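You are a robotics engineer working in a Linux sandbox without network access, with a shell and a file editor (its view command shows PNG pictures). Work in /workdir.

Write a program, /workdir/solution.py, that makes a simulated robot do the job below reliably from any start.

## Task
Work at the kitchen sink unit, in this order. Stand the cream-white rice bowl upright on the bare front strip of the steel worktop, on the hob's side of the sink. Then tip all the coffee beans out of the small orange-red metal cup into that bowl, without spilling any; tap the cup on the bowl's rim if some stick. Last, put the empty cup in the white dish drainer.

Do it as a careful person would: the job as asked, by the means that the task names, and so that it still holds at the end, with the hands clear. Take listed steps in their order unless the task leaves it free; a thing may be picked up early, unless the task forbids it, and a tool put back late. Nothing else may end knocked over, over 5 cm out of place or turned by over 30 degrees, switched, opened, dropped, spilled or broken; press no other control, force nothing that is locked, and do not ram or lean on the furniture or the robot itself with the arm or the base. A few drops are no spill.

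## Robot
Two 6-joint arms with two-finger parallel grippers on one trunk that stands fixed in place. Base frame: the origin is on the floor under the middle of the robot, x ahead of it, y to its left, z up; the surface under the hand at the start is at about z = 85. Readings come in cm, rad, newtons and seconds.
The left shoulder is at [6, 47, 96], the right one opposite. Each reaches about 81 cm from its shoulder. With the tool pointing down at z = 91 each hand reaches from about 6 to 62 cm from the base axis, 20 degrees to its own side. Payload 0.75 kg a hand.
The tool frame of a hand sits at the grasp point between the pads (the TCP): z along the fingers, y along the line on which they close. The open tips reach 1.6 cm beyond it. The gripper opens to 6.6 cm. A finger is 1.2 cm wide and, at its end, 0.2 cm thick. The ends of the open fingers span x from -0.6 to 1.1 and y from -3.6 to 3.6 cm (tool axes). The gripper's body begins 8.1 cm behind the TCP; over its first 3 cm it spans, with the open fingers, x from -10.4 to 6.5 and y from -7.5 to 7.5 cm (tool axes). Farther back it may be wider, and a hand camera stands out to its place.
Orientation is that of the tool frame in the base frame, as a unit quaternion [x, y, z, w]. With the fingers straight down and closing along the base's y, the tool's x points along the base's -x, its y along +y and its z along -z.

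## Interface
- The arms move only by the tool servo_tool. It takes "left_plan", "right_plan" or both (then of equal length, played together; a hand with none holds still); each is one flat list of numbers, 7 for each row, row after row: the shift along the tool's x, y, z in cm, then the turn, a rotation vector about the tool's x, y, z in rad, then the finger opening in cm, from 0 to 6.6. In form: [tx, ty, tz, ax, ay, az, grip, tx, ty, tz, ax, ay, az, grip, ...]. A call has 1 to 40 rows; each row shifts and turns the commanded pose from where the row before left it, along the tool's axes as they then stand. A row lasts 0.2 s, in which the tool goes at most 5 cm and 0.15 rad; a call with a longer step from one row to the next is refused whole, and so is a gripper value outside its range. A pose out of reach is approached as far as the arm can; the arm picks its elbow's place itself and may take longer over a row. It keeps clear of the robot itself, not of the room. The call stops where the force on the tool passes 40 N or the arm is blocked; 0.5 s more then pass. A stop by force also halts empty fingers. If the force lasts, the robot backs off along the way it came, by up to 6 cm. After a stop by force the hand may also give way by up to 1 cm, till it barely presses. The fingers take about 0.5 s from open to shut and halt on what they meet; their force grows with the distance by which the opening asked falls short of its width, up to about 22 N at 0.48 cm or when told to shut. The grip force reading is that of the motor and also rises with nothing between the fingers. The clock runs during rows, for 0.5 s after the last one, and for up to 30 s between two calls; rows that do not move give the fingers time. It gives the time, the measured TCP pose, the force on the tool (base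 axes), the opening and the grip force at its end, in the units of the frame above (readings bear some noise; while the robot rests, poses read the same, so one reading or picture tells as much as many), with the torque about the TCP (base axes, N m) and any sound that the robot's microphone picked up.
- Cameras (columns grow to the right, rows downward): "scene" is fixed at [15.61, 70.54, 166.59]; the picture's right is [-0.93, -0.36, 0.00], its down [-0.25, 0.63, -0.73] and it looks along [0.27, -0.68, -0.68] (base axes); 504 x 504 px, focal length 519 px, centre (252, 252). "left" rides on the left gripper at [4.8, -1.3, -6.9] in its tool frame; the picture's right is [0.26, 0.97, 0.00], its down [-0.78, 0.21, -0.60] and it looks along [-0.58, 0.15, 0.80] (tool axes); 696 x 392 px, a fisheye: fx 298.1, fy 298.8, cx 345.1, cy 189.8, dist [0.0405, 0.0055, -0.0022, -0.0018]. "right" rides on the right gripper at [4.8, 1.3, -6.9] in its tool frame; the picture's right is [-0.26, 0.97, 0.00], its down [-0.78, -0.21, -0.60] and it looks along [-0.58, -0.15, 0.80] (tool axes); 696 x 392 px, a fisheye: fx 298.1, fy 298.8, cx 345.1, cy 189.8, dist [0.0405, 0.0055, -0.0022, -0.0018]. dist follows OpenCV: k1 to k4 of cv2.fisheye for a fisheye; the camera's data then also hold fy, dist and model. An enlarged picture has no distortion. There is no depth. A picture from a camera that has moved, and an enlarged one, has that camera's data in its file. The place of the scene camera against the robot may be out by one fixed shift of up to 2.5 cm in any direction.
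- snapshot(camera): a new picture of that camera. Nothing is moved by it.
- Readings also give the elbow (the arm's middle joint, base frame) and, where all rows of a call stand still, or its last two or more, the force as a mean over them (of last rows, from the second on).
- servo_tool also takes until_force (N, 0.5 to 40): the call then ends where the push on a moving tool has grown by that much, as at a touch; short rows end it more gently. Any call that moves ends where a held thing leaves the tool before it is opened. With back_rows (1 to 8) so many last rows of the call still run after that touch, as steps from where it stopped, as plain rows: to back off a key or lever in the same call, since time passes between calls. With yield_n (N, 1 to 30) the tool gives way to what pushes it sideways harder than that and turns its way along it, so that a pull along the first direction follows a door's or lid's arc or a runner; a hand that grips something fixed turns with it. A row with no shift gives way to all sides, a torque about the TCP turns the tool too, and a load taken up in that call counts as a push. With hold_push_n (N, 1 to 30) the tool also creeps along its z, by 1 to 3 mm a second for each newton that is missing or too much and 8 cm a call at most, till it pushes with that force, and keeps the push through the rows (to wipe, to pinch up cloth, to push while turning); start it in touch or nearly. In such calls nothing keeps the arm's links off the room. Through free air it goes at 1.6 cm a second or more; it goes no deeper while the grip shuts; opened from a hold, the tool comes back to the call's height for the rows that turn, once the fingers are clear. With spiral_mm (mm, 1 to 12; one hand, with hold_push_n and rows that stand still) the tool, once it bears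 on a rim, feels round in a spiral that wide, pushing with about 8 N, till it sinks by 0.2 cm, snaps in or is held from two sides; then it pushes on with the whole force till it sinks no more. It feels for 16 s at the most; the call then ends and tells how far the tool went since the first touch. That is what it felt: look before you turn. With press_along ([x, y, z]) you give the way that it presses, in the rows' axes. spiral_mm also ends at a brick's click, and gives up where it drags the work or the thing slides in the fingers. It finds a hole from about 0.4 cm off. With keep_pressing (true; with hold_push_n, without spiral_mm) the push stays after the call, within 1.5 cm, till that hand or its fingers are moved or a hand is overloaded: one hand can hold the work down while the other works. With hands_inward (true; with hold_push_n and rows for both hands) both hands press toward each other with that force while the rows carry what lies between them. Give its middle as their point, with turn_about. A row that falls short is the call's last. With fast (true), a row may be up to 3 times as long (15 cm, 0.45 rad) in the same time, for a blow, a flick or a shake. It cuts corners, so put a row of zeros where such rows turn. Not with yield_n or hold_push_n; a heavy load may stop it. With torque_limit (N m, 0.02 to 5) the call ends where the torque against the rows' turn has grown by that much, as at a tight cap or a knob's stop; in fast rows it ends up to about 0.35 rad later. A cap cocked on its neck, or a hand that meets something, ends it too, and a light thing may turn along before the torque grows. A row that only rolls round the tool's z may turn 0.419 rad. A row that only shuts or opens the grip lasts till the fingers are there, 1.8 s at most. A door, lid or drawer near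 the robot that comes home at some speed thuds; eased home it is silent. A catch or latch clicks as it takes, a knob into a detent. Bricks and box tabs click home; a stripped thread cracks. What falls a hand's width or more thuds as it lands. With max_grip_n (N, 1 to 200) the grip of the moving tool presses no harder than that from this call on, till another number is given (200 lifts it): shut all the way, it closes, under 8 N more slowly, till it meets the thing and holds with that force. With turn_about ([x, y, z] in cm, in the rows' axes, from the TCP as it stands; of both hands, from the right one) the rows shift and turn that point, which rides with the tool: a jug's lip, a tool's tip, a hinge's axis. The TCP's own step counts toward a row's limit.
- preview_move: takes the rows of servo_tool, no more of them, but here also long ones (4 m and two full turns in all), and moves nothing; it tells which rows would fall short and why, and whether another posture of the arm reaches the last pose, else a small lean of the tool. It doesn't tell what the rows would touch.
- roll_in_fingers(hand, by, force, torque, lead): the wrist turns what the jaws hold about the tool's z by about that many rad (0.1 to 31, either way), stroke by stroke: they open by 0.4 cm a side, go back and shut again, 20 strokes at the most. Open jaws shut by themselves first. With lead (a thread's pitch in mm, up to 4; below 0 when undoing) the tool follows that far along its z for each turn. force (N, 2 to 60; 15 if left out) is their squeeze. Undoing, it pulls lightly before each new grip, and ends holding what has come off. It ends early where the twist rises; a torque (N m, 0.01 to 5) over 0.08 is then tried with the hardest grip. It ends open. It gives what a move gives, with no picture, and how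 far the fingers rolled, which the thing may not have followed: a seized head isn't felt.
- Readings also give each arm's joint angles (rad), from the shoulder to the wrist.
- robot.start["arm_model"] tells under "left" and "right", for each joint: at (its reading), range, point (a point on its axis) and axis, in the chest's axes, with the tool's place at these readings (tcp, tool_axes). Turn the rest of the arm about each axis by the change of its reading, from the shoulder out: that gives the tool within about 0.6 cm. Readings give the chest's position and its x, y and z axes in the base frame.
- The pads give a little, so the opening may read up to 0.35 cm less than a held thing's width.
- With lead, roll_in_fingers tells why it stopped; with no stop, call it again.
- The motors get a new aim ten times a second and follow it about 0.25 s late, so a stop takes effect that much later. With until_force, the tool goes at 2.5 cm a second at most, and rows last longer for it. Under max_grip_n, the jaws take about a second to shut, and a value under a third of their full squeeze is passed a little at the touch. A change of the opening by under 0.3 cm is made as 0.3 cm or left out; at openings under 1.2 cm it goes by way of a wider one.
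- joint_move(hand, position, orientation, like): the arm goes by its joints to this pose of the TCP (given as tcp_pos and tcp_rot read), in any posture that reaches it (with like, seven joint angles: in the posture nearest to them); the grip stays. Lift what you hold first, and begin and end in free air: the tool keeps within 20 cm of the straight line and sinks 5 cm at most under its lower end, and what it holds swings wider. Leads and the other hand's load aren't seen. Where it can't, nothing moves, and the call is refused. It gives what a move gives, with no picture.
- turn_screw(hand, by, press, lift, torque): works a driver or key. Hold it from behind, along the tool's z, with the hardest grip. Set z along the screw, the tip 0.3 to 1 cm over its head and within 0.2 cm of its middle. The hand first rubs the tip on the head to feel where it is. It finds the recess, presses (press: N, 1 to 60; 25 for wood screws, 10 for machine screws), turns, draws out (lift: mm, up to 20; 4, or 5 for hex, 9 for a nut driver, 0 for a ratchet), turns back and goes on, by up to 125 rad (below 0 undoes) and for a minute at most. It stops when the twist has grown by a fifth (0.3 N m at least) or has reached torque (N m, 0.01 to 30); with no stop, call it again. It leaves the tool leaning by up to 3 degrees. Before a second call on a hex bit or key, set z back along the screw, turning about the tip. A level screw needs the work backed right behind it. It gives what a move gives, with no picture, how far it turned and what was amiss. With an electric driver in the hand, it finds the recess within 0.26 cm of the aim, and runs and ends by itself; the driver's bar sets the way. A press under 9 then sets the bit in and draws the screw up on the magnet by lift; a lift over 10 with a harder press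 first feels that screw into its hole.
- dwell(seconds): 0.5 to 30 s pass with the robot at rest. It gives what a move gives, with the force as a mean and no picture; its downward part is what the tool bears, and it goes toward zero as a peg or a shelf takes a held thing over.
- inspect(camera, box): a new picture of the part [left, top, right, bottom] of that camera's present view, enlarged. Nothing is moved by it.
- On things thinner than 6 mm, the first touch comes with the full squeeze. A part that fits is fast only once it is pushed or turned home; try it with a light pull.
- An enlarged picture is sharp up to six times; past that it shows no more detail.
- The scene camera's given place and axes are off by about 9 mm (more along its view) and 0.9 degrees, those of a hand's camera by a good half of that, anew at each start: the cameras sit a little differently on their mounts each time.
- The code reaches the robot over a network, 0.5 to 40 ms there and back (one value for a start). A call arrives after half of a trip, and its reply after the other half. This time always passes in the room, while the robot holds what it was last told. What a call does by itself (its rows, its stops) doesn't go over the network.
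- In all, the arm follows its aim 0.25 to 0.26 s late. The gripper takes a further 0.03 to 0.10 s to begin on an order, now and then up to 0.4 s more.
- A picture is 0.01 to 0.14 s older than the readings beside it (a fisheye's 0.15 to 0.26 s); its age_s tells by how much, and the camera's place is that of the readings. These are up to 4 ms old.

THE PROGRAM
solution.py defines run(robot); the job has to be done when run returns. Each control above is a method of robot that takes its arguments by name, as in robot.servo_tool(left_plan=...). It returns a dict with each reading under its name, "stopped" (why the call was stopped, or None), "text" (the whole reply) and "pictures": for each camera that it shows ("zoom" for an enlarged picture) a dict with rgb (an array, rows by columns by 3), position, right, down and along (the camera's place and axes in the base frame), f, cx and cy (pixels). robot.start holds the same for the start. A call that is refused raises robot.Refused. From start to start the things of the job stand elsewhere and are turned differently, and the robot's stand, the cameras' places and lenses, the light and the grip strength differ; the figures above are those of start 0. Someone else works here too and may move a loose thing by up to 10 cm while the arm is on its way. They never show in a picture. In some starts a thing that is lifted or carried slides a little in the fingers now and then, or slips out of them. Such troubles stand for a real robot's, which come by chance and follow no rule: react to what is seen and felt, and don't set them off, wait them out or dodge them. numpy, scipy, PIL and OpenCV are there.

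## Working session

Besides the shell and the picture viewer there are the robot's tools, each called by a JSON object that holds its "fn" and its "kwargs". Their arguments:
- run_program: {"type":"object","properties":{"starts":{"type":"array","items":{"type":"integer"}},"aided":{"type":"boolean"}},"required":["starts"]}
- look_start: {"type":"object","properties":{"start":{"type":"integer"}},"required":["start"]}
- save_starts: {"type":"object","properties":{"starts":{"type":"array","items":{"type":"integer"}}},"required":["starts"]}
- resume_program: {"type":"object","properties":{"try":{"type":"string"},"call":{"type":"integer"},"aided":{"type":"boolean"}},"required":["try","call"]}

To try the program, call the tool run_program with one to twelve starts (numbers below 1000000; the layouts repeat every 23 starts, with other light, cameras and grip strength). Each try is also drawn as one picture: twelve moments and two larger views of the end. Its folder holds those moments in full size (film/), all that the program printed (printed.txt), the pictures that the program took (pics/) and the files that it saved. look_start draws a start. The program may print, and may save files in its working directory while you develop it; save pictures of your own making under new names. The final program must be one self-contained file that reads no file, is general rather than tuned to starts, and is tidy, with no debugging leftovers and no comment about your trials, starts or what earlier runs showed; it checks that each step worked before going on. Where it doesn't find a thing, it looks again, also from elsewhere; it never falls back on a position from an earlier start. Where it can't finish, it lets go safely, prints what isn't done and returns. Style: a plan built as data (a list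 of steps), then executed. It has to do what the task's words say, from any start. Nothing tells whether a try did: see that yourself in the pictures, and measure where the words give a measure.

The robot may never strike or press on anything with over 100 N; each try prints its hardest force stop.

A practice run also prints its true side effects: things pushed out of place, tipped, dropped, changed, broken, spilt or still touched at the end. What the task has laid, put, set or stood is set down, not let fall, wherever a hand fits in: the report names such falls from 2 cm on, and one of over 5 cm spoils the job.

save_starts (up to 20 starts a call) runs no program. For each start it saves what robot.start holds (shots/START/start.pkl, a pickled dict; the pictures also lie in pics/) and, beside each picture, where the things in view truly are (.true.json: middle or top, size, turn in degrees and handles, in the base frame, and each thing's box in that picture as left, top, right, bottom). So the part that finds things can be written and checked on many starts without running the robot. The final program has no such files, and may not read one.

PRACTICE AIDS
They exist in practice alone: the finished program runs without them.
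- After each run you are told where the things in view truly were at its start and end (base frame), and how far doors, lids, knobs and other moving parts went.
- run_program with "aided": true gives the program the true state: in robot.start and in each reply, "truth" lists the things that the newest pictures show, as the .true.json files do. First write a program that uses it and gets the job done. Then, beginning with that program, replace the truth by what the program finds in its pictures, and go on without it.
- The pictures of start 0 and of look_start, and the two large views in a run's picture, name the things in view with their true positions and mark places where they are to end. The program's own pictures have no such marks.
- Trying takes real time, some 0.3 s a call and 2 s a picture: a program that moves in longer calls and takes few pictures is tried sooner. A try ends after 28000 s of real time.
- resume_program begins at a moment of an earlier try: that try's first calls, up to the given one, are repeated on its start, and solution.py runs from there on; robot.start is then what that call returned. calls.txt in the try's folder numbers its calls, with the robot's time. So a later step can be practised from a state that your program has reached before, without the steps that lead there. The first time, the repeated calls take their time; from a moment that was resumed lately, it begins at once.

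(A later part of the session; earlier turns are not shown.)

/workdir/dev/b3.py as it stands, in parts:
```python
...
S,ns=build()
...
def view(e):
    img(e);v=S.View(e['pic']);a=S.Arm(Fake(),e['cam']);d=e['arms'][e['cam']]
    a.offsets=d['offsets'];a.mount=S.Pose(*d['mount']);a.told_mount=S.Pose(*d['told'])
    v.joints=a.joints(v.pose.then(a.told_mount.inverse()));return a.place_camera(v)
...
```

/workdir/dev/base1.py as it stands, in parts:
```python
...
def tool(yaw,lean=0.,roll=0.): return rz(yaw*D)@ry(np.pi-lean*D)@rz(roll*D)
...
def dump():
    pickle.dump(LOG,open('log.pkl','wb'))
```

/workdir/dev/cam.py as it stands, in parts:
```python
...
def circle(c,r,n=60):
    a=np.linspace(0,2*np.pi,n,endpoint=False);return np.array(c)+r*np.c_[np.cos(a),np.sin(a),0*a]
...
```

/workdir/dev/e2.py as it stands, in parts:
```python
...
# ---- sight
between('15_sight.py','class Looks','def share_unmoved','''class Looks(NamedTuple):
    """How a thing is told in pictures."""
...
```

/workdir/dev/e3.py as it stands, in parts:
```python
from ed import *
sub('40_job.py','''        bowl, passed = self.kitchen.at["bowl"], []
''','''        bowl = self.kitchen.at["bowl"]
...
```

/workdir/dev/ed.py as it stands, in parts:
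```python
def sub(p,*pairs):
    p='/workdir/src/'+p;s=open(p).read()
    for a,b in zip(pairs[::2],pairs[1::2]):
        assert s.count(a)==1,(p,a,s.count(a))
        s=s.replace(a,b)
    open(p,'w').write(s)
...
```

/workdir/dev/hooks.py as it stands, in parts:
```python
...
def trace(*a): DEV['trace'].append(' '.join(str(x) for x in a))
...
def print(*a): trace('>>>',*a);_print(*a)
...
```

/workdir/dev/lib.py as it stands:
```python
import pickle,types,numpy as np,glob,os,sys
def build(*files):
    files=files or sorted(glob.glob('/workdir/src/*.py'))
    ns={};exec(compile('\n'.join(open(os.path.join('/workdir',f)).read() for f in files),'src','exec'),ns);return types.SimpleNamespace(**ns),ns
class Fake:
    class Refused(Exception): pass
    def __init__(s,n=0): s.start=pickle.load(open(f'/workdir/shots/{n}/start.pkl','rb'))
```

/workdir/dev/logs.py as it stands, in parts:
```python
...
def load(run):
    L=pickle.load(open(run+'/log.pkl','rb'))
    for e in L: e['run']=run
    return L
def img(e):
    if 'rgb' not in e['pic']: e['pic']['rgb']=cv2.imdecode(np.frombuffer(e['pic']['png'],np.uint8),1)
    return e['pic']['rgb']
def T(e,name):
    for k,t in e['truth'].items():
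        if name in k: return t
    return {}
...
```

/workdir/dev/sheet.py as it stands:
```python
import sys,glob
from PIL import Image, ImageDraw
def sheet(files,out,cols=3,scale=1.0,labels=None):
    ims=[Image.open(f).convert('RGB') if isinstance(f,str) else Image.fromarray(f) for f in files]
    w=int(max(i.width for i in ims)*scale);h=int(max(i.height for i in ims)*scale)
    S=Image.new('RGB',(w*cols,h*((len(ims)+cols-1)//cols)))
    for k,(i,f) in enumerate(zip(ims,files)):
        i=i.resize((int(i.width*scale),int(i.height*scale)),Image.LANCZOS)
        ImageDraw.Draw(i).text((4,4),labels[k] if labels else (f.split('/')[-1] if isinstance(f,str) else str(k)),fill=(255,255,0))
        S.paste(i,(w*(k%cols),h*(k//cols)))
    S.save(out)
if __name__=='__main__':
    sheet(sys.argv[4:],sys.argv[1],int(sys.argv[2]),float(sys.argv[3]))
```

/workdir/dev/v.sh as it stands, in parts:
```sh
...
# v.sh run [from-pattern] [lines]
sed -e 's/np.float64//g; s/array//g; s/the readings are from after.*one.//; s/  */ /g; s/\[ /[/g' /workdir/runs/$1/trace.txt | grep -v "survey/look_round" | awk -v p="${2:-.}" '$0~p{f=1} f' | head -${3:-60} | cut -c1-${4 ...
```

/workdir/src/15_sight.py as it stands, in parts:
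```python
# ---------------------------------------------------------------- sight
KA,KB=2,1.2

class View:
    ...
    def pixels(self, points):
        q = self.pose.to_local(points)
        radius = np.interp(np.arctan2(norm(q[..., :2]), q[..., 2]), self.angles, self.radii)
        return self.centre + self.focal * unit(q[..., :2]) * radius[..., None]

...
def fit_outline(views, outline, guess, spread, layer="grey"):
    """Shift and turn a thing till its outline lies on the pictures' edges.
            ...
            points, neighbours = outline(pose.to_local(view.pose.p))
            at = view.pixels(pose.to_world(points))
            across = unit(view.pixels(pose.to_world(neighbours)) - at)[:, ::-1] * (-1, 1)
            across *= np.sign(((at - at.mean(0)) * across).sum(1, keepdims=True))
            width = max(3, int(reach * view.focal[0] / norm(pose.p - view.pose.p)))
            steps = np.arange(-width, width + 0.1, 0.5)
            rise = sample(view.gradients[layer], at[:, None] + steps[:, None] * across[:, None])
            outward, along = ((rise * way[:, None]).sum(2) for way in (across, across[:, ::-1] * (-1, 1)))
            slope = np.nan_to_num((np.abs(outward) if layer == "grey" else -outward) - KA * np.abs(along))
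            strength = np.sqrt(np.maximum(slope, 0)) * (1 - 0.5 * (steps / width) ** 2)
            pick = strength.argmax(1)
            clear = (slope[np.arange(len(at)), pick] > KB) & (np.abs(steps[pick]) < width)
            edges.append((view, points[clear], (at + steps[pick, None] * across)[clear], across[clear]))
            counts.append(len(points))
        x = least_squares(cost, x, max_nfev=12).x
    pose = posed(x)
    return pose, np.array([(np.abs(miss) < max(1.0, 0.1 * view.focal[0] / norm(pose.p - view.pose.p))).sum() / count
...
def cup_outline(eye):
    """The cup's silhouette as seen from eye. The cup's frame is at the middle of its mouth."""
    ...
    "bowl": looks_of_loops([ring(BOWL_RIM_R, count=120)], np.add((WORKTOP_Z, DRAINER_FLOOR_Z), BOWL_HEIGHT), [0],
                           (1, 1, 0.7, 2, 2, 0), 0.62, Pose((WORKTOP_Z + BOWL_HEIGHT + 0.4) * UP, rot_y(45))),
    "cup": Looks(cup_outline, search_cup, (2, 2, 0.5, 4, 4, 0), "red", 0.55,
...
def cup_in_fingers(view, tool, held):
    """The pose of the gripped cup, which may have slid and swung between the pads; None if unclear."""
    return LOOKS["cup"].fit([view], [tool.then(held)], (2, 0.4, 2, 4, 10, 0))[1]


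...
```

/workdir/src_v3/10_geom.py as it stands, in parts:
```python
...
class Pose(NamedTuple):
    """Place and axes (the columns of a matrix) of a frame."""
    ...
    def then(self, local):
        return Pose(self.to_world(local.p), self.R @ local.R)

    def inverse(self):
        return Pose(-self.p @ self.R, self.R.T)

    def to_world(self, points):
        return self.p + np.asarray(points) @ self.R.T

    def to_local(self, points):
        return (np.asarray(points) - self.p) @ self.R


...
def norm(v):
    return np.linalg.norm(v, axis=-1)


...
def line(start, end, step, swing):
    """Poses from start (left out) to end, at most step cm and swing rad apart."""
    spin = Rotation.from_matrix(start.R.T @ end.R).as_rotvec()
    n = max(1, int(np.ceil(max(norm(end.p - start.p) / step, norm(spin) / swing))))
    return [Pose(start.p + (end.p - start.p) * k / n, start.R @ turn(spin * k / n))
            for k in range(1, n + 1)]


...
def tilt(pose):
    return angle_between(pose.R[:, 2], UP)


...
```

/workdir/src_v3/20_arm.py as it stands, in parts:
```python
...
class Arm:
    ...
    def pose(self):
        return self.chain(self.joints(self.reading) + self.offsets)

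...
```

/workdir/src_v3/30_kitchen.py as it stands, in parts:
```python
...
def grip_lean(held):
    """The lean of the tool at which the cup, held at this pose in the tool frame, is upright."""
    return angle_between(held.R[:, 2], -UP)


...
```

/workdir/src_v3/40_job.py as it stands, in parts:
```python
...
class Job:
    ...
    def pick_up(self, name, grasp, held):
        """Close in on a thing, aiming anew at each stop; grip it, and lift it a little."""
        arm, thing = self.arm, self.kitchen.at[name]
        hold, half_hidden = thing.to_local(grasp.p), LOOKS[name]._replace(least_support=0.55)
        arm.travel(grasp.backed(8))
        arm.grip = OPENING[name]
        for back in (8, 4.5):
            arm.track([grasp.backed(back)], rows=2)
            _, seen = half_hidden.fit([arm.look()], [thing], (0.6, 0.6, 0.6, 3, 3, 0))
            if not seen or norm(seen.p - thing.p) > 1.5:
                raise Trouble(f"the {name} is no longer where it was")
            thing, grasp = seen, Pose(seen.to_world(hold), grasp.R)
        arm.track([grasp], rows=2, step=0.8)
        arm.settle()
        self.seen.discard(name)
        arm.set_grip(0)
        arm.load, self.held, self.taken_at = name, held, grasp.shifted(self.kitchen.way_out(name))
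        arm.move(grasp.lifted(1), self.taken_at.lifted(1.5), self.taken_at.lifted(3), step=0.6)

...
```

```bash
cd /workdir && cat dev/b10.py dev/b3.py dev/b9.py; cat dev/b6.py | head -40
```

```text
from b3 import *
from multiprocessing import Pool
def work(r):
    L=load(r);out=[];rng=np.random.default_rng(0)
    for k,e in enumerate(L[:-1]):
        tag=e['tag']
        if not tag.endswith(('make_out','pick_up')): continue
        name='cup' if tag.startswith(('take_cup','stow_cup')) else 'bowl'
        t=T(e,'bean cup' if name=='cup' else 'rice bowl');p=S.Pose(*L[k+1]['at'][name])
        if S.norm((p.p-t['centre'])[:2])>2.2 or t.get('tilt',0)>10 or S.tilt(p)>10: continue
        v=view(e);lk=S.LOOKS[name];G=[p.shifted(S.rot_z(rng.uniform(0,360))[:,0]*rng.uniform(2.5,14)) for _ in range(6)];G=[g for g in G if S.norm(g.p-v.pose.p)>8]
        for ka,kb in PAR:
            ns['KA'],ns['KB']=ka,kb
            f,s=S.fit_outline([v],lk.outline,p.shifted(np.array([0.3,-0.3,0.2])),lk.spread,lk.layer)
            fs=[x[1][0] for x in (S.fit_outline([v],lk.outline,g,lk.spread,lk.layer) for g in G) if S.norm(x[0].p-p.p)>2]
            out.append((name+' '+tag.split('/')[-1],(ka,kb),s[0],S.norm(f.p-p.p),fs))
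    return out
PAR=[(0,1.5),(2,1.2),(4,1.0)]
if __name__=='__main__':
    R=sum(Pool(2).map(work,sorted(glob.glob('/workdir/runs/01[78]*')+glob.glob('/workdir/runs/02*'))),[])
    for kind in sorted({r[0] for r in R}):
        for par in PAR:
            Q=[r for r in R if r[0]==kind and r[1]==par]
            print(kind,par,len(Q),'true',np.percentile([q[2] for q in Q],[0,2,10,50]),'false',np.percentile(sum([q[4] for q in Q],[]),[50,90,99,100]),'shift',np.percentile([q[3] for q in Q],[50,95]))
import sys,time;sys.path.insert(0,'dev')
from logs import *
from lib import *
S,ns=build()
np.set_printoptions(precision=2,suppress=True,linewidth=200)
def view(e):
    img(e);v=S.View(e['pic']);a=S.Arm(Fake(),e['cam']);d=e['arms'][e['cam']]
    a.offsets=d['offsets'];a.mount=S.Pose(*d['mount']);a.told_mount=S.Pose(*d['told'])
    v.joints=a.joints(v.pose.then(a.told_mount.inverse()));return a.place_camera(v)
if __name__=='__main__':
    print([int(S.beans_in_mouth(S.View(p))) for n,p in pickle.load(open('/tmp/zooms.pkl','rb'))])
    L=load('/workdir/runs/015_start13');V=[view(e) for e in L[28:32]];print([e['tag'] for e in L[28:33]])
    looks=S.LOOKS['bowl'];near=S.Pose(*L[28]['at']['bowl'])
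    for n in (1,2,3):
        views=V[:n];mid=looks.search(views,near);print('mid',mid.p);t=time.time();res=[]
        for yaw in range(0,360,45):
          for tl in (25,47):
            g=S.Pose(S.at_height(mid.p,91),S.rot_z(yaw)@S.rot_y(tl))
            p,s=S.fit_outline(views,looks.outline,g,(2,2,1,12,12,0));res.append((s.mean(),yaw,tl,p.p,round(S.tilt(p)),round(S.bearing(p.R[:,2])),s))
        for r in sorted(res,key=lambda r:-r[0])[:5]: print(n,*r)
        print(time.time()-t)
    from sheet import sheet
    sheet([v.rgb for v in V],'/tmp/s.png',2,0.8,['']*4)
from b3 import *
from sheet import sheet
L=load(sys.argv[1]);ims=[];lab=[]
for k in map(int,sys.argv[2:]):
    e=L[k];v=view(e);im=v.rgb.copy()
    for name,col in (('bowl',(255,0,0)),('cup',(0,255,0))):
        for at,c in ((L[k+1]['at'][name],col),(e['at'][name],(0,120,255))):
            for p in v.pixels(S.Pose(*at).to_world(S.SHELLS[name] if name=='cup' else S.ring(S.BOWL_RIM_R,count=40))): cv2.circle(im,tuple(int(x) for x in p),1,c,-1)
    ims.append(im);lab.append('%d %s'%(k,e['tag']))
sheet(ims,'/tmp/s.png',2 if len(ims)<5 else 3,1.0 if len(ims)<5 else 0.75,lab)
from b3 import *
from sheet import sheet
import itertools
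def bowl_in_fingers(view, tool, held, R=S.BOWL_RIM_R, dbg=False):
    rim = held.to_world(S.ring(R, count=160))
    shows = rim[:, 0] > -1.5
    outline = lambda eye: (rim[shows], np.roll(rim, -1, 0)[shows])
    res=[]
    for slide in (0,0.8,1.6,2.4):
      for swing in (0,15):
        g=tool.then(S.Pose(slide*S.UP,S.turn(np.radians([-swing*np.sign(held.p[1]),0,0]))))
        p,s=S.fit_outline([view],outline,g,(0.3,0.15,0.4,3,4,0))
        res.append((s[0]-0.03*slide-swing/300,slide,swing,p.then(held)))
    if dbg: print('   ',[(round(r[0],2),round(tool.inverse().then(r[3]).p[2],1)) for r in res])
    return max(res,key=lambda r:r[0])
ims=[];lab=[]
for r in sys.argv[1:]:
    L=load(r)
    for k,e in enumerate(L):
        if e['tag'].endswith('check_grip') and 'bowl' in e['tag'].split('/')[0]:
            v=view(e);a=e['arms'][e['cam']];tool=v.pose.then(S.Pose(*a['mount']).inverse())
            held=S.Pose(*e['held'])
            if e['tag'].startswith('take'): nominal=held
            im=v.rgb.copy()
            s,sl,sw,b=bowl_in_fingers(v,tool,nominal,dbg=True);t=T(e,'rice bowl')
            print(r[-8:],e['tag'][:10],'%.2f'%s,sl,sw,'held',tool.inverse().then(b).p,'tilt %.0f'%S.tilt(b),t['tilt'],'err',b.to_world([0,0,-2.9])-t['centre'],'nominal err',tool.then(nominal).to_world([0,0,-2.9])-t['centre'])
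            for p in v.pixels(b.to_world(S.ring(S.BOWL_RIM_R,count=60))): cv2.circle(im,tuple(int(x) for x in p),1,(255,0,0),-1)
            ims.append(im[:300,50:650]);lab.append(r[-8:]+' '+e['tag'][:10]+' gap %.2f'%a['gap'])
sheet(ims,'/tmp/s.png',3,0.9,lab)
```

```bash
cd /workdir/dev && python3 - <<'E'
from ed import *
sub('15_sight.py','KA,KB=2,1.2\n','',
 '''            slope = np.nan_to_num((np.abs(outward) if layer == "grey" else -outward) - KA * np.abs(along))''',
 '''            slope = np.nan_to_num((np.abs(outward) if layer == "grey" else -outward) - 2 * np.abs(along))''',
 '> KB)','> 1.2)',
 '(1, 1, 0.7, 2, 2, 0), 0.62,','(1, 1, 0.7, 2, 2, 0), 0.55,')
sub('40_job.py','least_support=0.55','least_support=0.5')
E
cat lib.py logs.py | head -60
cat > c1.py <<'E'
# cup_in_fingers on all logs against the truth
from b3 import *
from multiprocessing import Pool
def work(r):
    L=load(r);out=[]
    for k,e in enumerate(L):
        tag=e['tag']
        if not tag.endswith('check_grip') or e['arms'][e['cam']]['gap']<3: continue
        v=view(e);a=e['arms'][e['cam']];tool=v.pose.then(S.Pose(*a['mount']).inverse());held=S.Pose(*e['held'])
        t=T(e,'bean cup')
        p,s=S.fit_outline([v],S.cup_outline,tool.then(held),(2,0.4,2,4,10,0),'red')
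        h=tool.inverse().then(p)
        out.append((r.split('/')[-1],k,tag,s[0],h.p,S.grip_lean(h),p.to_world([0,0,-2.55])-t['centre'],S.tilt(p)-t.get('tilt',0),tool.to_local(t['centre'])))
    return out
if __name__=='__main__':
    R=sum(Pool(2).map(work,sorted(glob.glob('/workdir/runs/01[789]*')+glob.glob('/workdir/runs/02*'))),[])
    pickle.dump(R,open('/tmp/c1.pkl','wb'))
    print(len(R),np.percentile([r[3] for r in R],[0,2,5,10,50]))
    for r in R:
        if r[3]<0.7 or S.norm(r[6])>1.3 or abs(r[7])>8: print(r[0],r[1],r[2][:22],'%.2f'%r[3],r[4],'lean %.0f'%r[5],'err',r[6],'%.0f'%r[7],'true local',r[8])
E
time python3 c1.py
```

```text
import pickle,types,numpy as np,glob,os,sys
def build(*files):
    files=files or sorted(glob.glob('/workdir/src/*.py'))
    ns={};exec(compile('\n'.join(open(os.path.join('/workdir',f)).read() for f in files),'src','exec'),ns);return types.SimpleNamespace(**ns),ns
class Fake:
    class Refused(Exception): pass
    def __init__(s,n=0): s.start=pickle.load(open(f'/workdir/shots/{n}/start.pkl','rb'))
import pickle,cv2,numpy as np,glob,sys,os
sys.path.insert(0,os.path.dirname(__file__))
from sheet import sheet
def load(run):
    L=pickle.load(open(run+'/log.pkl','rb'))
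    for e in L: e['run']=run
    return L
def img(e):
    if 'rgb' not in e['pic']: e['pic']['rgb']=cv2.imdecode(np.frombuffer(e['pic']['png'],np.uint8),1)
    return e['pic']['rgb']
def T(e,name):
    for k,t in e['truth'].items():
        if name in k: return t
    return {}
if __name__=='__main__':
    out,cols,scale,tags=sys.argv[1:5];tags=tags.split(',');ims=[];lab=[]
    for run in sys.argv[5:]:
        for e in load(run):
            if e['tag'] in tags or tags==['all']: ims.append(img(e));lab.append(run.split('/')[-1]+' '+e['tag'])
    sheet(ims,out,int(cols),float(scale),lab)
334 [0.09 0.54 0.66 0.75 0.85]
017_start13 36 pour/check_grip 0.79 [-1.59 -0.01 -1.26] lean 56 err [1.56 0.6  0.13] -1 true local [ 1.44 -1.2  -0.31]
017_start13 37 pour/check_grip 0.85 [-1.56 -0.01 -1.28] lean 55 err [1.34 0.67 0.05] 0 true local [ 1.22 -0.81 -0.81]
017_start13 38 pour/check_grip 0.62 [-1.85 -0.03 -1.34] lean 58 err [1.4  0.7  0.05] 3 true local [-0.62 -1.17 -0.39]
017_start13 39 pour/check_grip 0.96 [-1.85 -0.08 -1.38] lean 58 err [1.45 0.66 0.07] 3 true local [-0.99  0.91 -0.24]
017_start13 40 pour/check_grip 0.84 [-1.83 -0.07 -1.44] lean 56 err [1.47 0.72 0.  ] 1 true local [-0.83  0.92 -0.72]
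017_start13 45 stow_cup/set_down/chec 0.87 [-1.99  0.01 -1.53] lean 58 err [1.06 1.17 0.19] -1 true local [ 0.94 -1.16 -0.94]
017_start2 21 take_cup/check_grip 0.91 [-1.43 -0.13 -0.86] lean 55 err [-1.3   0.49 -0.13] 0 true local [ 0.18 -1.2   1.1 ]
017_start2 48 stow_cup/check_grip 0.96 [-1.4  -0.11 -0.9 ] lean 54 err [-1.32  0.45 -0.08] -1 true local [ 0.09 -0.37  1.78]
017_start2 50 stow_cup/set_down/chec 0.90 [-1.4  -0.13 -0.91] lean 54 err [-1.27  0.69 -0.06] 1 true local [-0.12 -0.74  1.6 ]
017_start20 21 take_cup/check_grip 0.81 [-1.8   0.09 -0.73] lean 59 err [-1.05  0.86 -0.08] 1 true local [-0.45  0.1   1.62]
017_start20 23 pour/check_grip 0.86 [-1.8   0.02 -0.8 ] lean 58 err [-0.93  0.97  0.05] 0 true local [-0.51 -0.84  1.2 ]
017_start20 31 empty_cup/pour/check_g 0.85 [-2.62 -0.01 -0.95] lean 71 err [-1.1   0.98  0.02] 1 true local [-1.14 -0.74  0.74]
017_start20 32 empty_cup/pour/check_g 0.69 [-2.65 -0.07 -0.91] lean 71 err [-0.8   1.06  0.03] 0 true local [-0.68 -0.33  1.16]
017_start20 39 stow_cup/check_grip 0.58 [-2.54  0.04 -0.95] lean 73 err [-1.52  0.8  -0.22] 1 true local [-0.09 -0.8   1.29]
017_start20 41 stow_cup/set_down/chec 0.59 [-2.74  0.02 -1.21] lean 64 err [-1.25  1.39  0.08] -15 true local [-1.15 -1.    1.43]
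017_start42 21 take_cup/check_grip 0.81 [-1.76 -0.12 -0.91] lean 61 err [-0.86  1.   -0.34] 3 true local [-0.58 -0.08  1.2 ]
017_start42 30 stow_cup/check_grip 0.88 [-1.86 -0.11 -1.21] lean 65 err [-1.04  1.03 -0.25] -1 true local [ 0.49 -0.83  1.07]
017_start42 32 stow_cup/set_down/chec 0.91 [-1.86 -0.03 -1.4 ] lean 61 err [-1.18  1.58 -0.34] 1 true local [-0.55 -1.52  0.65]
017_start43 21 take_cup/check_grip 0.93 [-1.58 -0.06 -0.83] lean 59 err [-1.04  0.89 -0.12] 1 true local [ 0.24 -1.21  0.79]
017_start43 23 pour/check_grip 0.75 [-1.6  -0.02 -0.78] lean 59 err [-0.77  1.06 -0.12] 1 true local [-0.26 -0.81  0.94]
017_start43 30 stow_cup/check_grip 0.93 [-1.57 -0.12 -0.79] lean 60 err [-1.18  1.03 -0.17] -2 true local [ 0.57 -0.78  1.82]
017_start43 32 stow_cup/set_down/chec 0.89 [-1.59 -0.12 -0.83] lean 59 err [-1.14  1.48 -0.12] 1 true local [-0.04 -1.5   1.44]
017_start44 41 empty_cup/pour/check_g 0.67 [-3.5   0.07 -2.28] lean 48 err [-0.61 -0.34 -0.26] 1 true local [-1.86  0.74 -0.67]
017_start44 42 empty_cup/pour/check_g 0.70 [-3.78  0.15 -2.45] lean 49 err [-0.63 -0.21 -0.28] 1 true local [-2.47 -0.17 -0.97]
017_start44 44 empty_cup/pour/check_g 0.58 [-3.78  0.05 -2.55] lean 46 err [-0.63 -0.29 -0.28] -2 true local [-1.61 -0.61 -0.86]
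018_start46 25 pour/check_grip 0.64 [-1.66  0.07 -1.06] lean 55 err [ 0.11 -0.39  0.01] -0 true local [0.06 0.13 0.36]
018_start47 21 take_cup/check_grip 0.79 [-1.58 -0.1  -0.93] lean 59 err [ 1.14 -0.63  0.27] 2 true local [1.18 1.2  0.1 ]
018_start47 32 stow_cup/set_down/chec 0.82 [-1.56  0.01 -0.92] lean 59 err [ 1.14 -1.17  0.39] 1 true local [1.18 1.73 0.27]
018_start48 21 take_cup/check_grip 0.86 [-1.82 -0.15 -0.72] lean 58 err [-1.21  0.44 -0.3 ] 2 true local [-0.22 -1.18  1.  ]
018_start48 30 stow_cup/check_grip 0.89 [-1.82 -0.21 -0.72] lean 58 err [-1.23  0.39 -0.23] -2 true local [-0.07 -0.55  1.76]
018_start48 32 stow_cup/set_down/chec 0.83 [-1.79 -0.14 -0.79] lean 56 err [-1.23  0.76 -0.25] 0 true local [-0.53 -0.8   1.52]
018_start51 32 stow_cup/set_down/chec 0.90 [-1.54  0.06 -0.47] lean 60 err [-0.73  1.25  0.12] -2 true local [ 0.53 -1.25  1.28]
019_start1 24 take_cup/check_grip 0.79 [-1.56 -0.07 -0.94] lean 60 err [ 1.16 -0.63  0.15] 2 true local [ 1.13  1.21 -0.03]
019_start1 28 pour/check_grip 0.63 [-1.56 -0.01 -0.93] lean 59 err [ 0.56 -0.69  0.01] 0 true local [0.04 0.76 0.14]
019_start1 35 stow_cup/set_down/chec 0.84 [-1.54  0.   -1.1 ] lean 60 err [ 1.21 -1.13  0.22] 1 true local [ 1.13  1.72 -0.09]
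019_start10 25 pour/check_grip 0.64 [-1.71 -0.05 -1.08] lean 53 err [ 0.22 -0.52 -0.16] -1 true local [-0.15  0.31  0.2 ]
019_start2 20 take_cup/check_grip 0.89 [-1.45 -0.13 -0.78] lean 55 err [-1.29  0.37  0.02] 0 true local [ 0.24 -1.15  1.31]
019_start2 23 pour/check_grip 0.66 [-1.47  0.01 -0.81] lean 55 err [-0.89  0.52  0.06] -0 true local [0.09 0.39 1.48]
019_start2 29 stow_cup/check_grip 0.93 [-1.43 -0.15 -0.81] lean 55 err [-1.27  0.4   0.06] -1 true local [ 0.33 -0.31  1.91]
019_start2 31 stow_cup/set_down/chec 0.91 [-1.42 -0.11 -0.85] lean 54 err [-1.35  0.79  0.13] 1 true local [-0.02 -0.86  1.83]
019_start8 30 pour/check_grip 0.68 [-1.83  0.   -0.74] lean 61 err [ 0.16 -0.23 -0.27] -1 true local [0.22 0.14 0.17]
020_start14 86 stow_cup/check_grip 0.26 [-2.16 -0.06 -1.1 ] lean 63 err [-1.39 -0.75 -0.98] 2 true local [-1.19 -0.61 -1.11]
020_start14 88 stow_cup/set_down/chec 0.22 [-2.4  -0.26 -0.66] lean 54 err [ 0.65  0.3  -1.97] -2 true local [-1.62 -0.44 -0.8 ]
020_start16 55 take_cup/check_grip 0.69 [-1.2   0.09 -1.  ] lean 40 err [-0.22 -0.45  0.3 ] 1 true local [ 0.68 -0.22  1.39]
020_start3 28 pour/check_grip 0.66 [-1.61  0.01 -1.13] lean 53 err [-0.12 -0.34 -0.15] -0 true local [ 0.07 -0.13  0.3 ]
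020_start4 38 take_cup/check_grip 0.54 [-1.68 -0.16 -0.26] lean 71 err [-0.75 -0.46 -0.26] -170 true local [0.42 0.9  0.46]
020_start4 39 stow_cup/check_grip 0.51 [-1.68 -0.16 -0.3 ] lean 70 err [-0.84 -0.45 -0.21] -171 true local [0.42 0.97 0.54]
020_start4 41 stow_cup/set_down/chec 0.54 [-0.9  -0.   -0.01] lean 73 err [-0.65 -0.73 -0.12] -169 true local [1.   0.25 1.54]
020_start6 22 take_cup/check_grip 0.37 [-1.    0.06 -1.66] lean 50 err [-0.23  0.12  0.74] -0 true local [ 1.42 -0.07  0.59]
020_start6 32 stow_cup/check_grip 0.21 [-2.14  0.07 -2.11] lean 48 err [ 0.74 -0.68 -1.13] 2 true local [-0.98 -0.13 -1.7 ]
020_start6 46 take_bowl/put_back/set 0.09 [-1.6  -0.03 -0.75] lean 40 err [ 1.52  0.34 -3.2 ] 5 true local [-1.51 -0.   -2.01]
020_start6 69 take_cup/check_grip 0.81 [-1.56  0.21 -1.08] lean 56 err [1.17 1.09 0.13] 0 true local [ 1.29 -1.01 -0.56]
020_start6 70 stow_cup/check_grip 0.86 [-1.55  0.21 -1.08] lean 56 err [1.25 1.07 0.15] 1 true local [ 1.38 -1.   -0.61]
020_start6 71 survey/put_back/set_do 0.94 [-1.54  0.15 -1.15] lean 55 err [1.22 0.96 0.22] 0 true local [ 1.42 -0.92 -0.57]
real	0m20.112s
user	0m35.150s
sys	0m0.443s
```

```bash
cd /workdir/dev && cat > c2.py <<'E'
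from b3 import *
from sheet import sheet
ims=[];lab=[]
for a in sys.argv[1:]:
    r,ks=a.split(':');L=load('/workdir/runs/'+r)
    for k in map(int,ks.split(',')):
        e=L[k];v=view(e);a=e['arms'][e['cam']];tool=v.pose.then(S.Pose(*a['mount']).inverse());held=S.Pose(*e['held'])
        p=S.cup_in_fingers(v,tool,held);im=v.rgb.copy()
        im[v.copper>0]=(im[v.copper>0]*0.8+np.array([0,0,50])).astype(np.uint8)
        for q,c in ((tool.then(held),(0,120,255)),(p,(0,255,0))):
            if q:
                for x in v.pixels(q.to_world(S.cup_outline(q.to_local(v.pose.p))[0])): cv2.circle(im,tuple(int(y) for y in x),1,c,-1)
        ims.append(im[:,100:600]);lab.append('%s %d %s gap %.2f'%(r,k,e['tag'][:12],a['gap']))
sheet(ims,'/tmp/s.png',4,0.85,lab)
E
python3 c2.py 020_start6:22,24,25,26,28,29,32,46 020_start14:86,88 017_start44:44 017_start20:41; grep -n "HELD cup" ../runs/020_start14/trace.txt | cut -c1-150
```

```text
523:      HELD cup [-1.69 -0.1  -0.6 ] lean 59 tilt 8 mid [27.22 -5.97 89.58] true [27.7, -6.3, 89.6] 6
535:      HELD cup [-1.65 -0.07 -0.59] lean 60 tilt 26 mid [ 30.92 -22.03  99.69] true [31.4, -22.3, 99.8] 24
541:      HELD cup [-1.67 -0.07 -0.69] lean 58 tilt 3 mid [ 32.03 -32.35  97.89] true [32.4, -32.5, 97.9] 3
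551:      HELD cup [-1.67 -0.11 -0.56] lean 60 tilt 61 mid [ 30.78 -35.86  95.21] true [31.1, -36.1, 95.3] 59
560:      HELD cup [-1.62 -0.04 -0.63] lean 60 tilt 73 mid [ 34.48 -34.58  94.59] true [34.9, -34.8, 94.7] 71
567:      HELD cup [-1.66 -0.03 -0.54] lean 62 tilt 92 mid [ 34.44 -34.39  94.38] true [34.8, -34.6, 94.4] 88
593:      HELD cup [-1.66 -0.01 -0.67] lean 59 tilt 22 mid [ 30.57 -21.78 100.15] true [31.0, -22.1, 100.2] 22
599:      HELD cup [-1.68  0.03 -0.56] lean 60 tilt 3 mid [ 31.89 -32.45  97.8 ] true [32.2, -32.7, 97.8] 2
609:      HELD cup [-1.66 -0.09 -0.52] lean 62 tilt 62 mid [ 30.81 -35.78  95.41] true [31.2, -36.0, 95.5] 60
618:      HELD cup [-1.63 -0.01 -0.61] lean 60 tilt 74 mid [ 34.52 -34.46  94.6 ] true [35.0, -34.7, 94.7] 72
627:      HELD cup [-1.67 -0.   -0.57] lean 61 tilt 103 mid [ 34.14 -34.12  95.2 ] true [34.5, -34.3, 95.3] 100
637:      HELD cup [-1.77 -0.08 -0.62] lean 63 tilt 132 mid [ 32.34 -33.15  95.37] true [32.7, -33.4, 95.3] 128
657:      HELD cup [-2.04 -0.13 -1.27] lean 63 tilt 53 mid [ 30.37 -10.75 102.22] true [30.9, -11.0, 102.3] 56
717:      HELD cup [-2.04 -0.13 -1.27] lean 63 tilt 72 mid [ 32.86  -7.96 103.38] true [34.4, -7.2, 104.2] 70
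726:      HELD cup [-3.29 -0.17 -1.22] lean 67 tilt 11 mid [ 55.65  -5.3  100.37] true [55.5, -5.6, 101.2] 5
```

View /tmp/s.png

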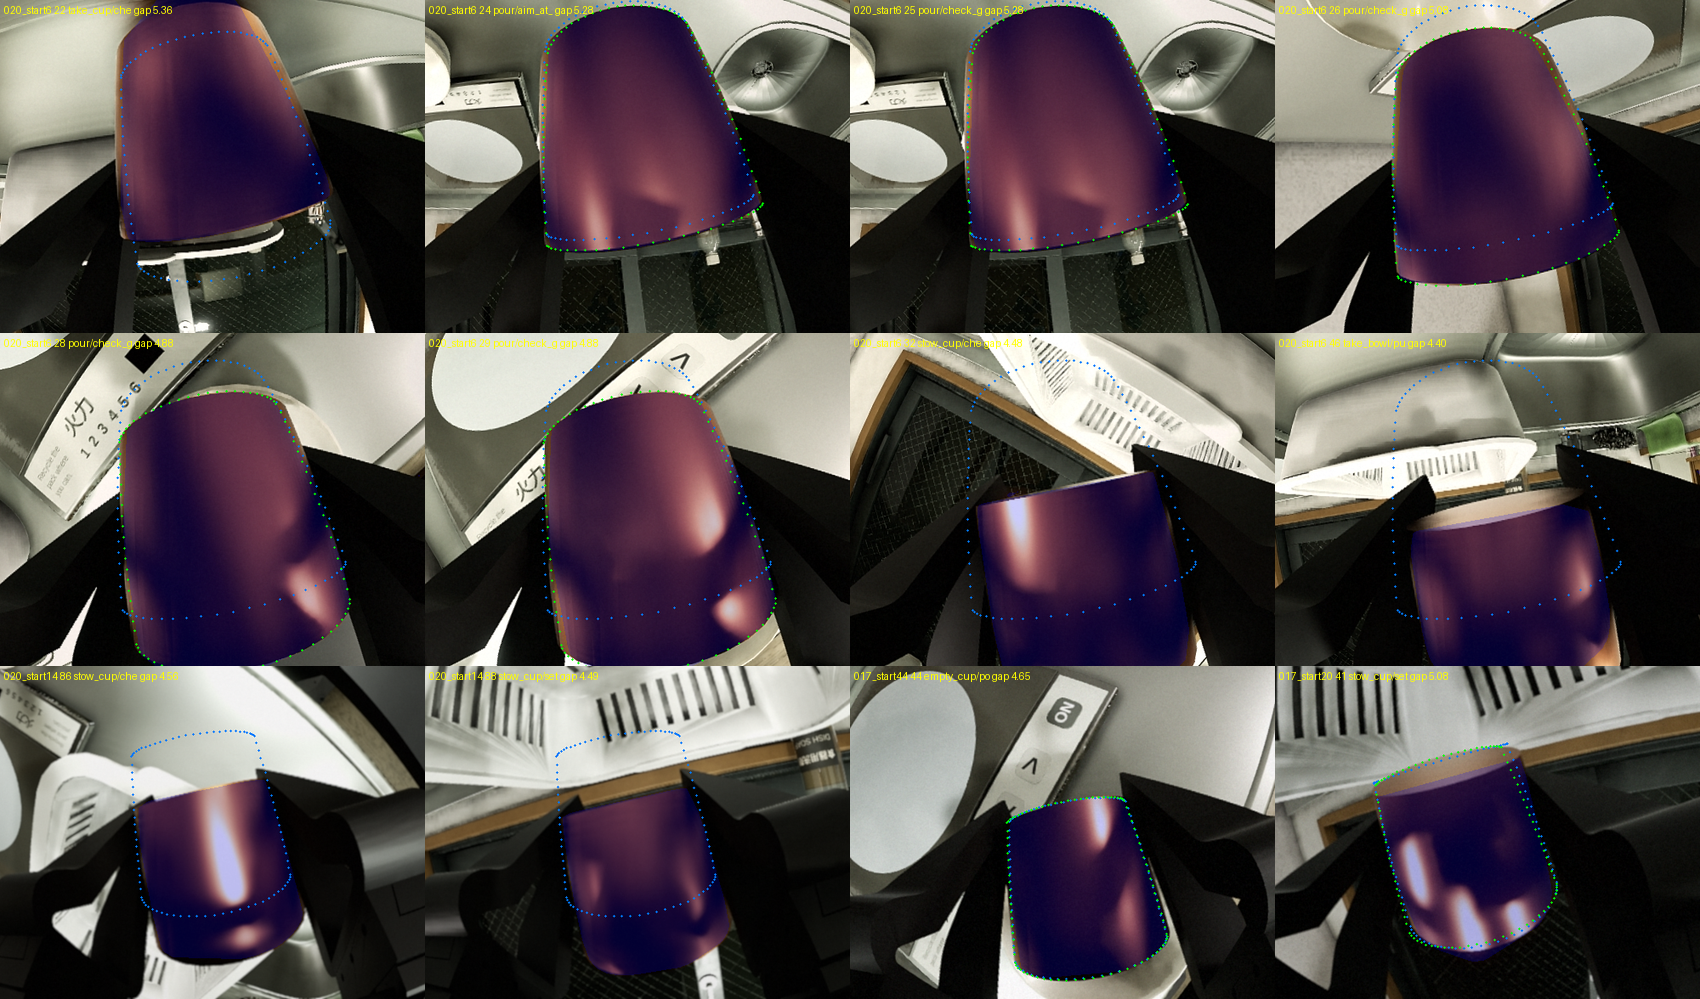

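```bash
cd /workdir/dev && cat > g1.py <<'E'
import re,glob,sys,numpy as np,cv2
runs=sorted(sum([glob.glob('/workdir/runs/'+p) for p in sys.argv[1:]],[]))
W,H=420,130;cols=4;im=np.full((H*((len(runs)+cols-1)//cols),W*cols,3),255,np.uint8)
COL={'take_cup':(0,0,0),'pour':(0,0,255),'empty_cup':(0,160,0),'stow_cup':(255,0,0)}
for n,r in enumerate(runs):
    P=[]
    for l in open(r+'/trace.txt'):
        m=re.match(r'\d+ [rl] ([\d.]+) (\S+) p .* gap ([\d.]+)',l)
        if m and 3.8<float(m[3])<6.0: P.append((float(m[1]),float(m[3]),m[2].split('/')[0]))
    if not P: continue
    x0,y0=n%cols*W,n//cols*H;t0=P[0][0]
    cv2.rectangle(im,(x0,y0),(x0+W-1,y0+H-1),(150,150,150))
    for g in (4.5,5.0,5.5): cv2.line(im,(x0,int(y0+(5.8-g)*80)),(x0+W,int(y0+(5.8-g)*80)),(220,220,220))
    for t,g,k in P: cv2.circle(im,(int(x0+min((t-t0)*2.5,W-2)),int(y0+(5.8-g)*80)),2,COL.get(k,(200,0,200)),-1)
    cv2.putText(im,r.split('/')[-1],(x0+3,y0+H-5),0,0.45,(0,0,0))
cv2.imwrite('/tmp/s.png',im)
E
python3 g1.py '017*' '018*' '019*' '020*'
```

```text
(no output)
```

View /tmp/s.png

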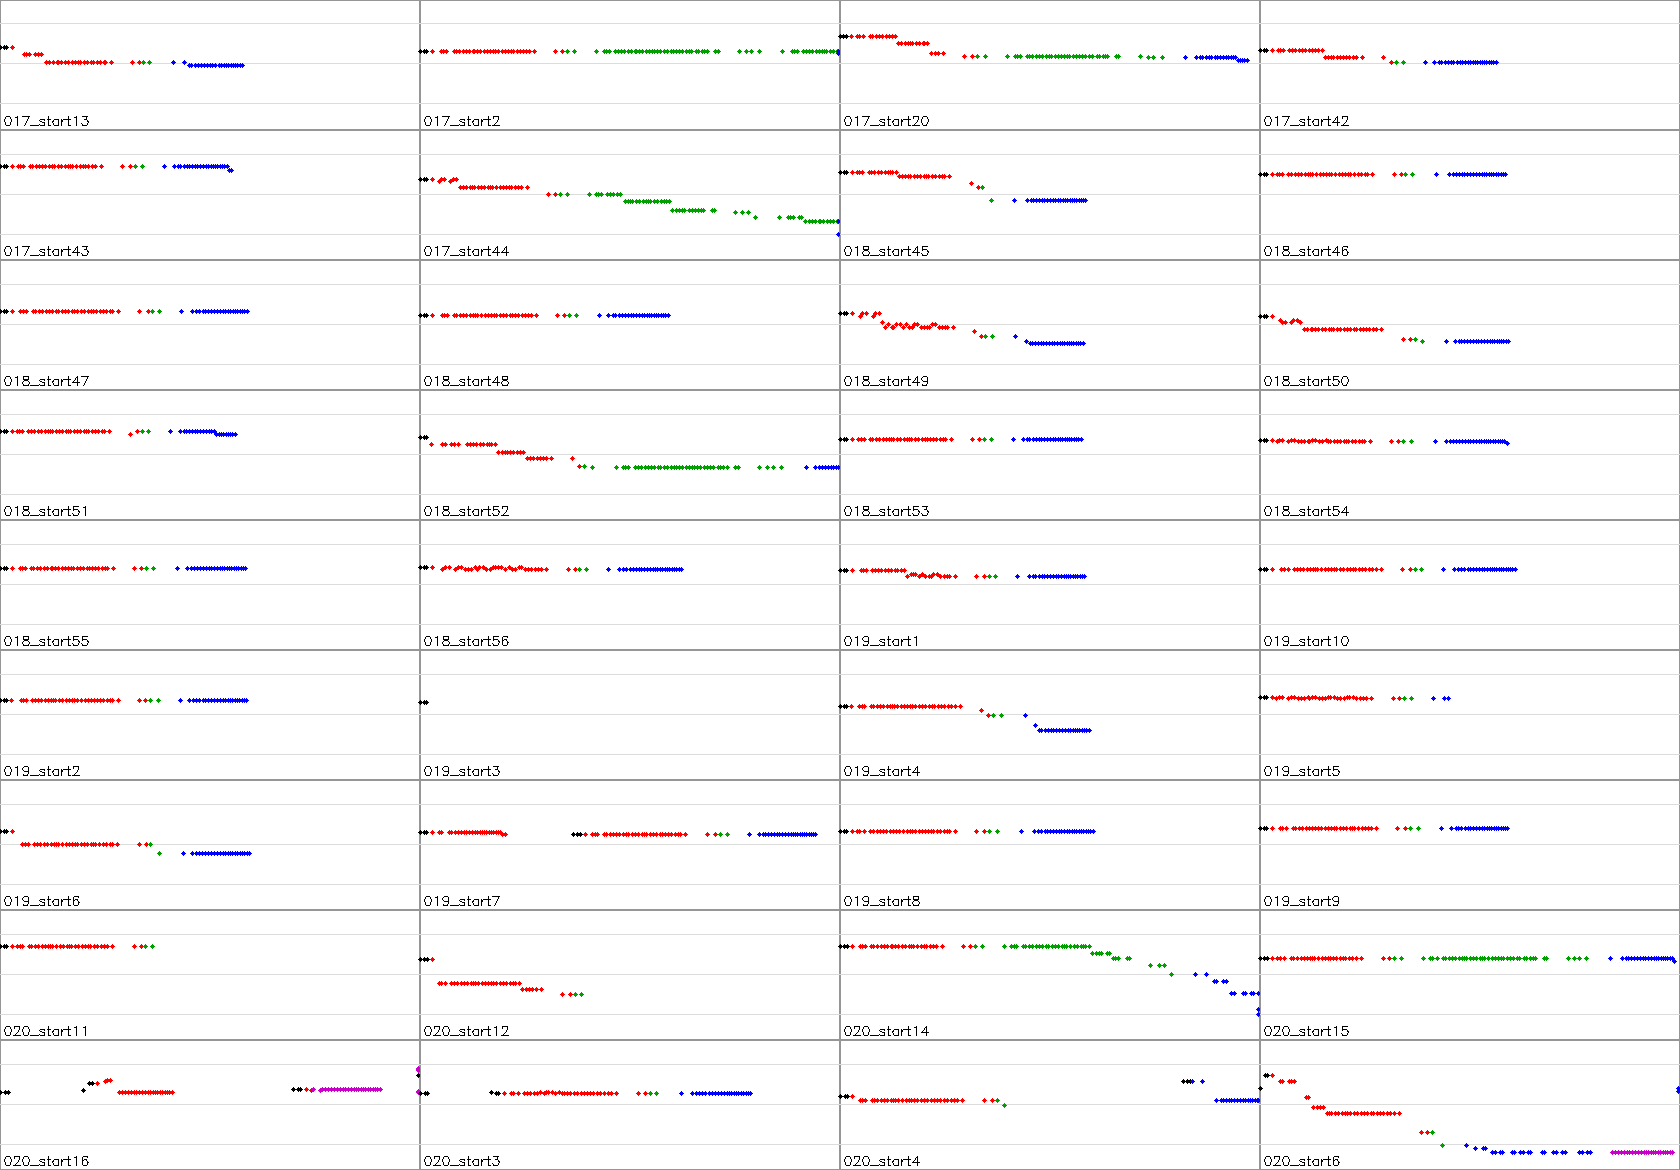

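```bash
cd /workdir && sed -n '458,482p' runs/020_start6/trace.txt | sed -e 's/np.float64//g; s/array//g; s/  */ /g' | cut -c1-230; cat runs/020_start6/printed.txt | head; ls runs/020_start6; cd dev; python3 - <<'E'
from b3 import *
from sheet import sheet
L=load('/workdir/runs/020_start6')
ks=[k for k,e in enumerate(L) if e['cam']=='left' and e['tag'].startswith('take_cup')]
print(ks,[L[k]['tag'] for k in ks])
sheet([img(L[k]) for k in ks],'/tmp/s.png',3,0.8,['%d %s %s'%(k,L[k]['tag'],T(L[k],'bean cup').get('centre')) for k in ks])
E
```

```text
 NOTE cup [33.91 -0.37 90.37] tilt 7 true [32.5, -1.3, 87.7]
273 l 402.2 take_cup/locate/make_out/travel/move p [ 35.67 1.47 102.32] -goal [ 0.06 -0.05 -0.08] F [ 5. -6. 9.] gap 6.6 B [37.7, -38.0, 88.0] 0 C [32.5, -1.3, 87.7] 5
274 l 403.1 take_cup/locate/make_out p [ 35.67 1.47 102.28] -goal [ 0.06 -0.05 -0.12] F [ 4. -5. 7.] gap 6.6 B [37.7, -38.0, 88.0] 0 C [32.5, -1.3, 87.7] 5
275 PIC 64 take_cup/locate/make_out
 fit [33.83 -0.36 90.85] tilt 3 shift [ 0.33 -0.11 0.75] support [1.]
 fit [33.85 -0.35 90.84] tilt 7 shift [-0.06 0.01 0.47] support [1.]
 NOTE cup [33.83 -0.36 90.85] tilt 3 true [32.5, -1.3, 87.7]
 PLAN stowage left 0.5s (([58.25, -8.15, 89.4 ]), '-50/55')
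 PLAN cup_grasp left 0.1s [(([33.73, -0.42, 89.06]), '-1/52')]
276 l 407.9 take_cup/pick_up/travel/move p [27.65 -0.14 94.06] -goal [0.23 0.13 0.09] F [-0. -4. 6.] gap 6.6 B [37.7, -38.0, 88.0] 0 C [35.7, -4.9, 87.5] 0
277 l 408.6 take_cup/pick_up/track p [27.61 -0.13 93.82] -goal [ 0.19 0.14 -0.15] F [0. 0. 5.] gap 6.6 B [37.7, -38.0, 88.0] 0 C [36.5, -5.7, 87.5] 0
278 l 409.6 take_cup/pick_up p [27.6 -0.13 93.79] -goal [ 0.18 0.14 -0.18] F [0. 0. 4.] gap 6.6 B [37.7, -38.0, 88.0] 0 C [36.5, -5.7, 87.5] 0
279 PIC 65 take_cup/pick_up
 fit [33.75 -0.2 91.26] tilt 5 shift [-0.07 0.16 0.4 ] support [0.12]
>>> Trouble, trying to take the cup: the cup is no longer where it was.
280 l 411.8 recover/move p [27.4 -0.17 97.12] -goal [ 0.14 0.19 -2.38] F [ 0. 2. -9.] gap 6.6 B [37.7, -38.0, 88.0] 0 C [36.5, -5.7, 87.5] 0
281 l 415.6 take_cup/locate/make_out/travel/move p [ 35.47 1.66 102.53] -goal [-0.05 0.13 -0.35] F [-14. 16. -6.] gap 6.6 B [37.7, -38.0, 88.0] 0 C [36.5, -5.7, 87.5] 0
282 l 416.5 take_cup/locate/make_out p [ 35.49 1.65 102.54] -goal [-0.03 0.12 -0.34] F [-13. 16. -6.] gap 6.6 B [37.7, -38.0, 88.0] 0 C [36.5, -5.7, 87.5] 0
283 PIC 66 take_cup/locate/make_out
 fit [37.7 -4.61 90.61] tilt 1 shift [-0.3 0.64 0.51] support [1.]
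 fit [33.9 -0.59 91.01] tilt 3 shift [ 0.08 -0.23 0.15] support [0.22]
 NOTE cup [37.7 -4.61 90.61] tilt 1 true [36.5, -5.7, 87.5]
 PLAN stowage left 0.5s (([58.25, -8.15, 89.4 ]), '-50/55')
 PLAN cup_grasp left 0.1s [(([37.7 , -4.64, 88.81]), '-1/55')]
284 l 421.3 take_cup/pick_up/travel/move p [31.27 -4.46 93.36] -goal [ 0.13 0.11 -0.03] F [-0. -6. 5.] gap 6.6 B [37.7, -38.0, 88.0] 0 C [36.5, -5.7, 87.5] 0
scenario 6
Trouble, trying to take the bowl: the right arm has no way to move the bowl.
Trouble, trying to take the cup: the cup is no longer where it was.
Trouble, trying to put the cup in the drainer: the left arm has no way to set the cup in the drainer.
The job is done.
calls.txt
film
film.png
log.pkl
pics
printed.txt
solution.py
trace.txt
[64, 65, 66, 67, 68, 69] ['take_cup/locate/make_out', 'take_cup/pick_up', 'take_cup/locate/make_out', 'take_cup/pick_up', 'take_cup/pick_up', 'take_cup/check_grip']
```

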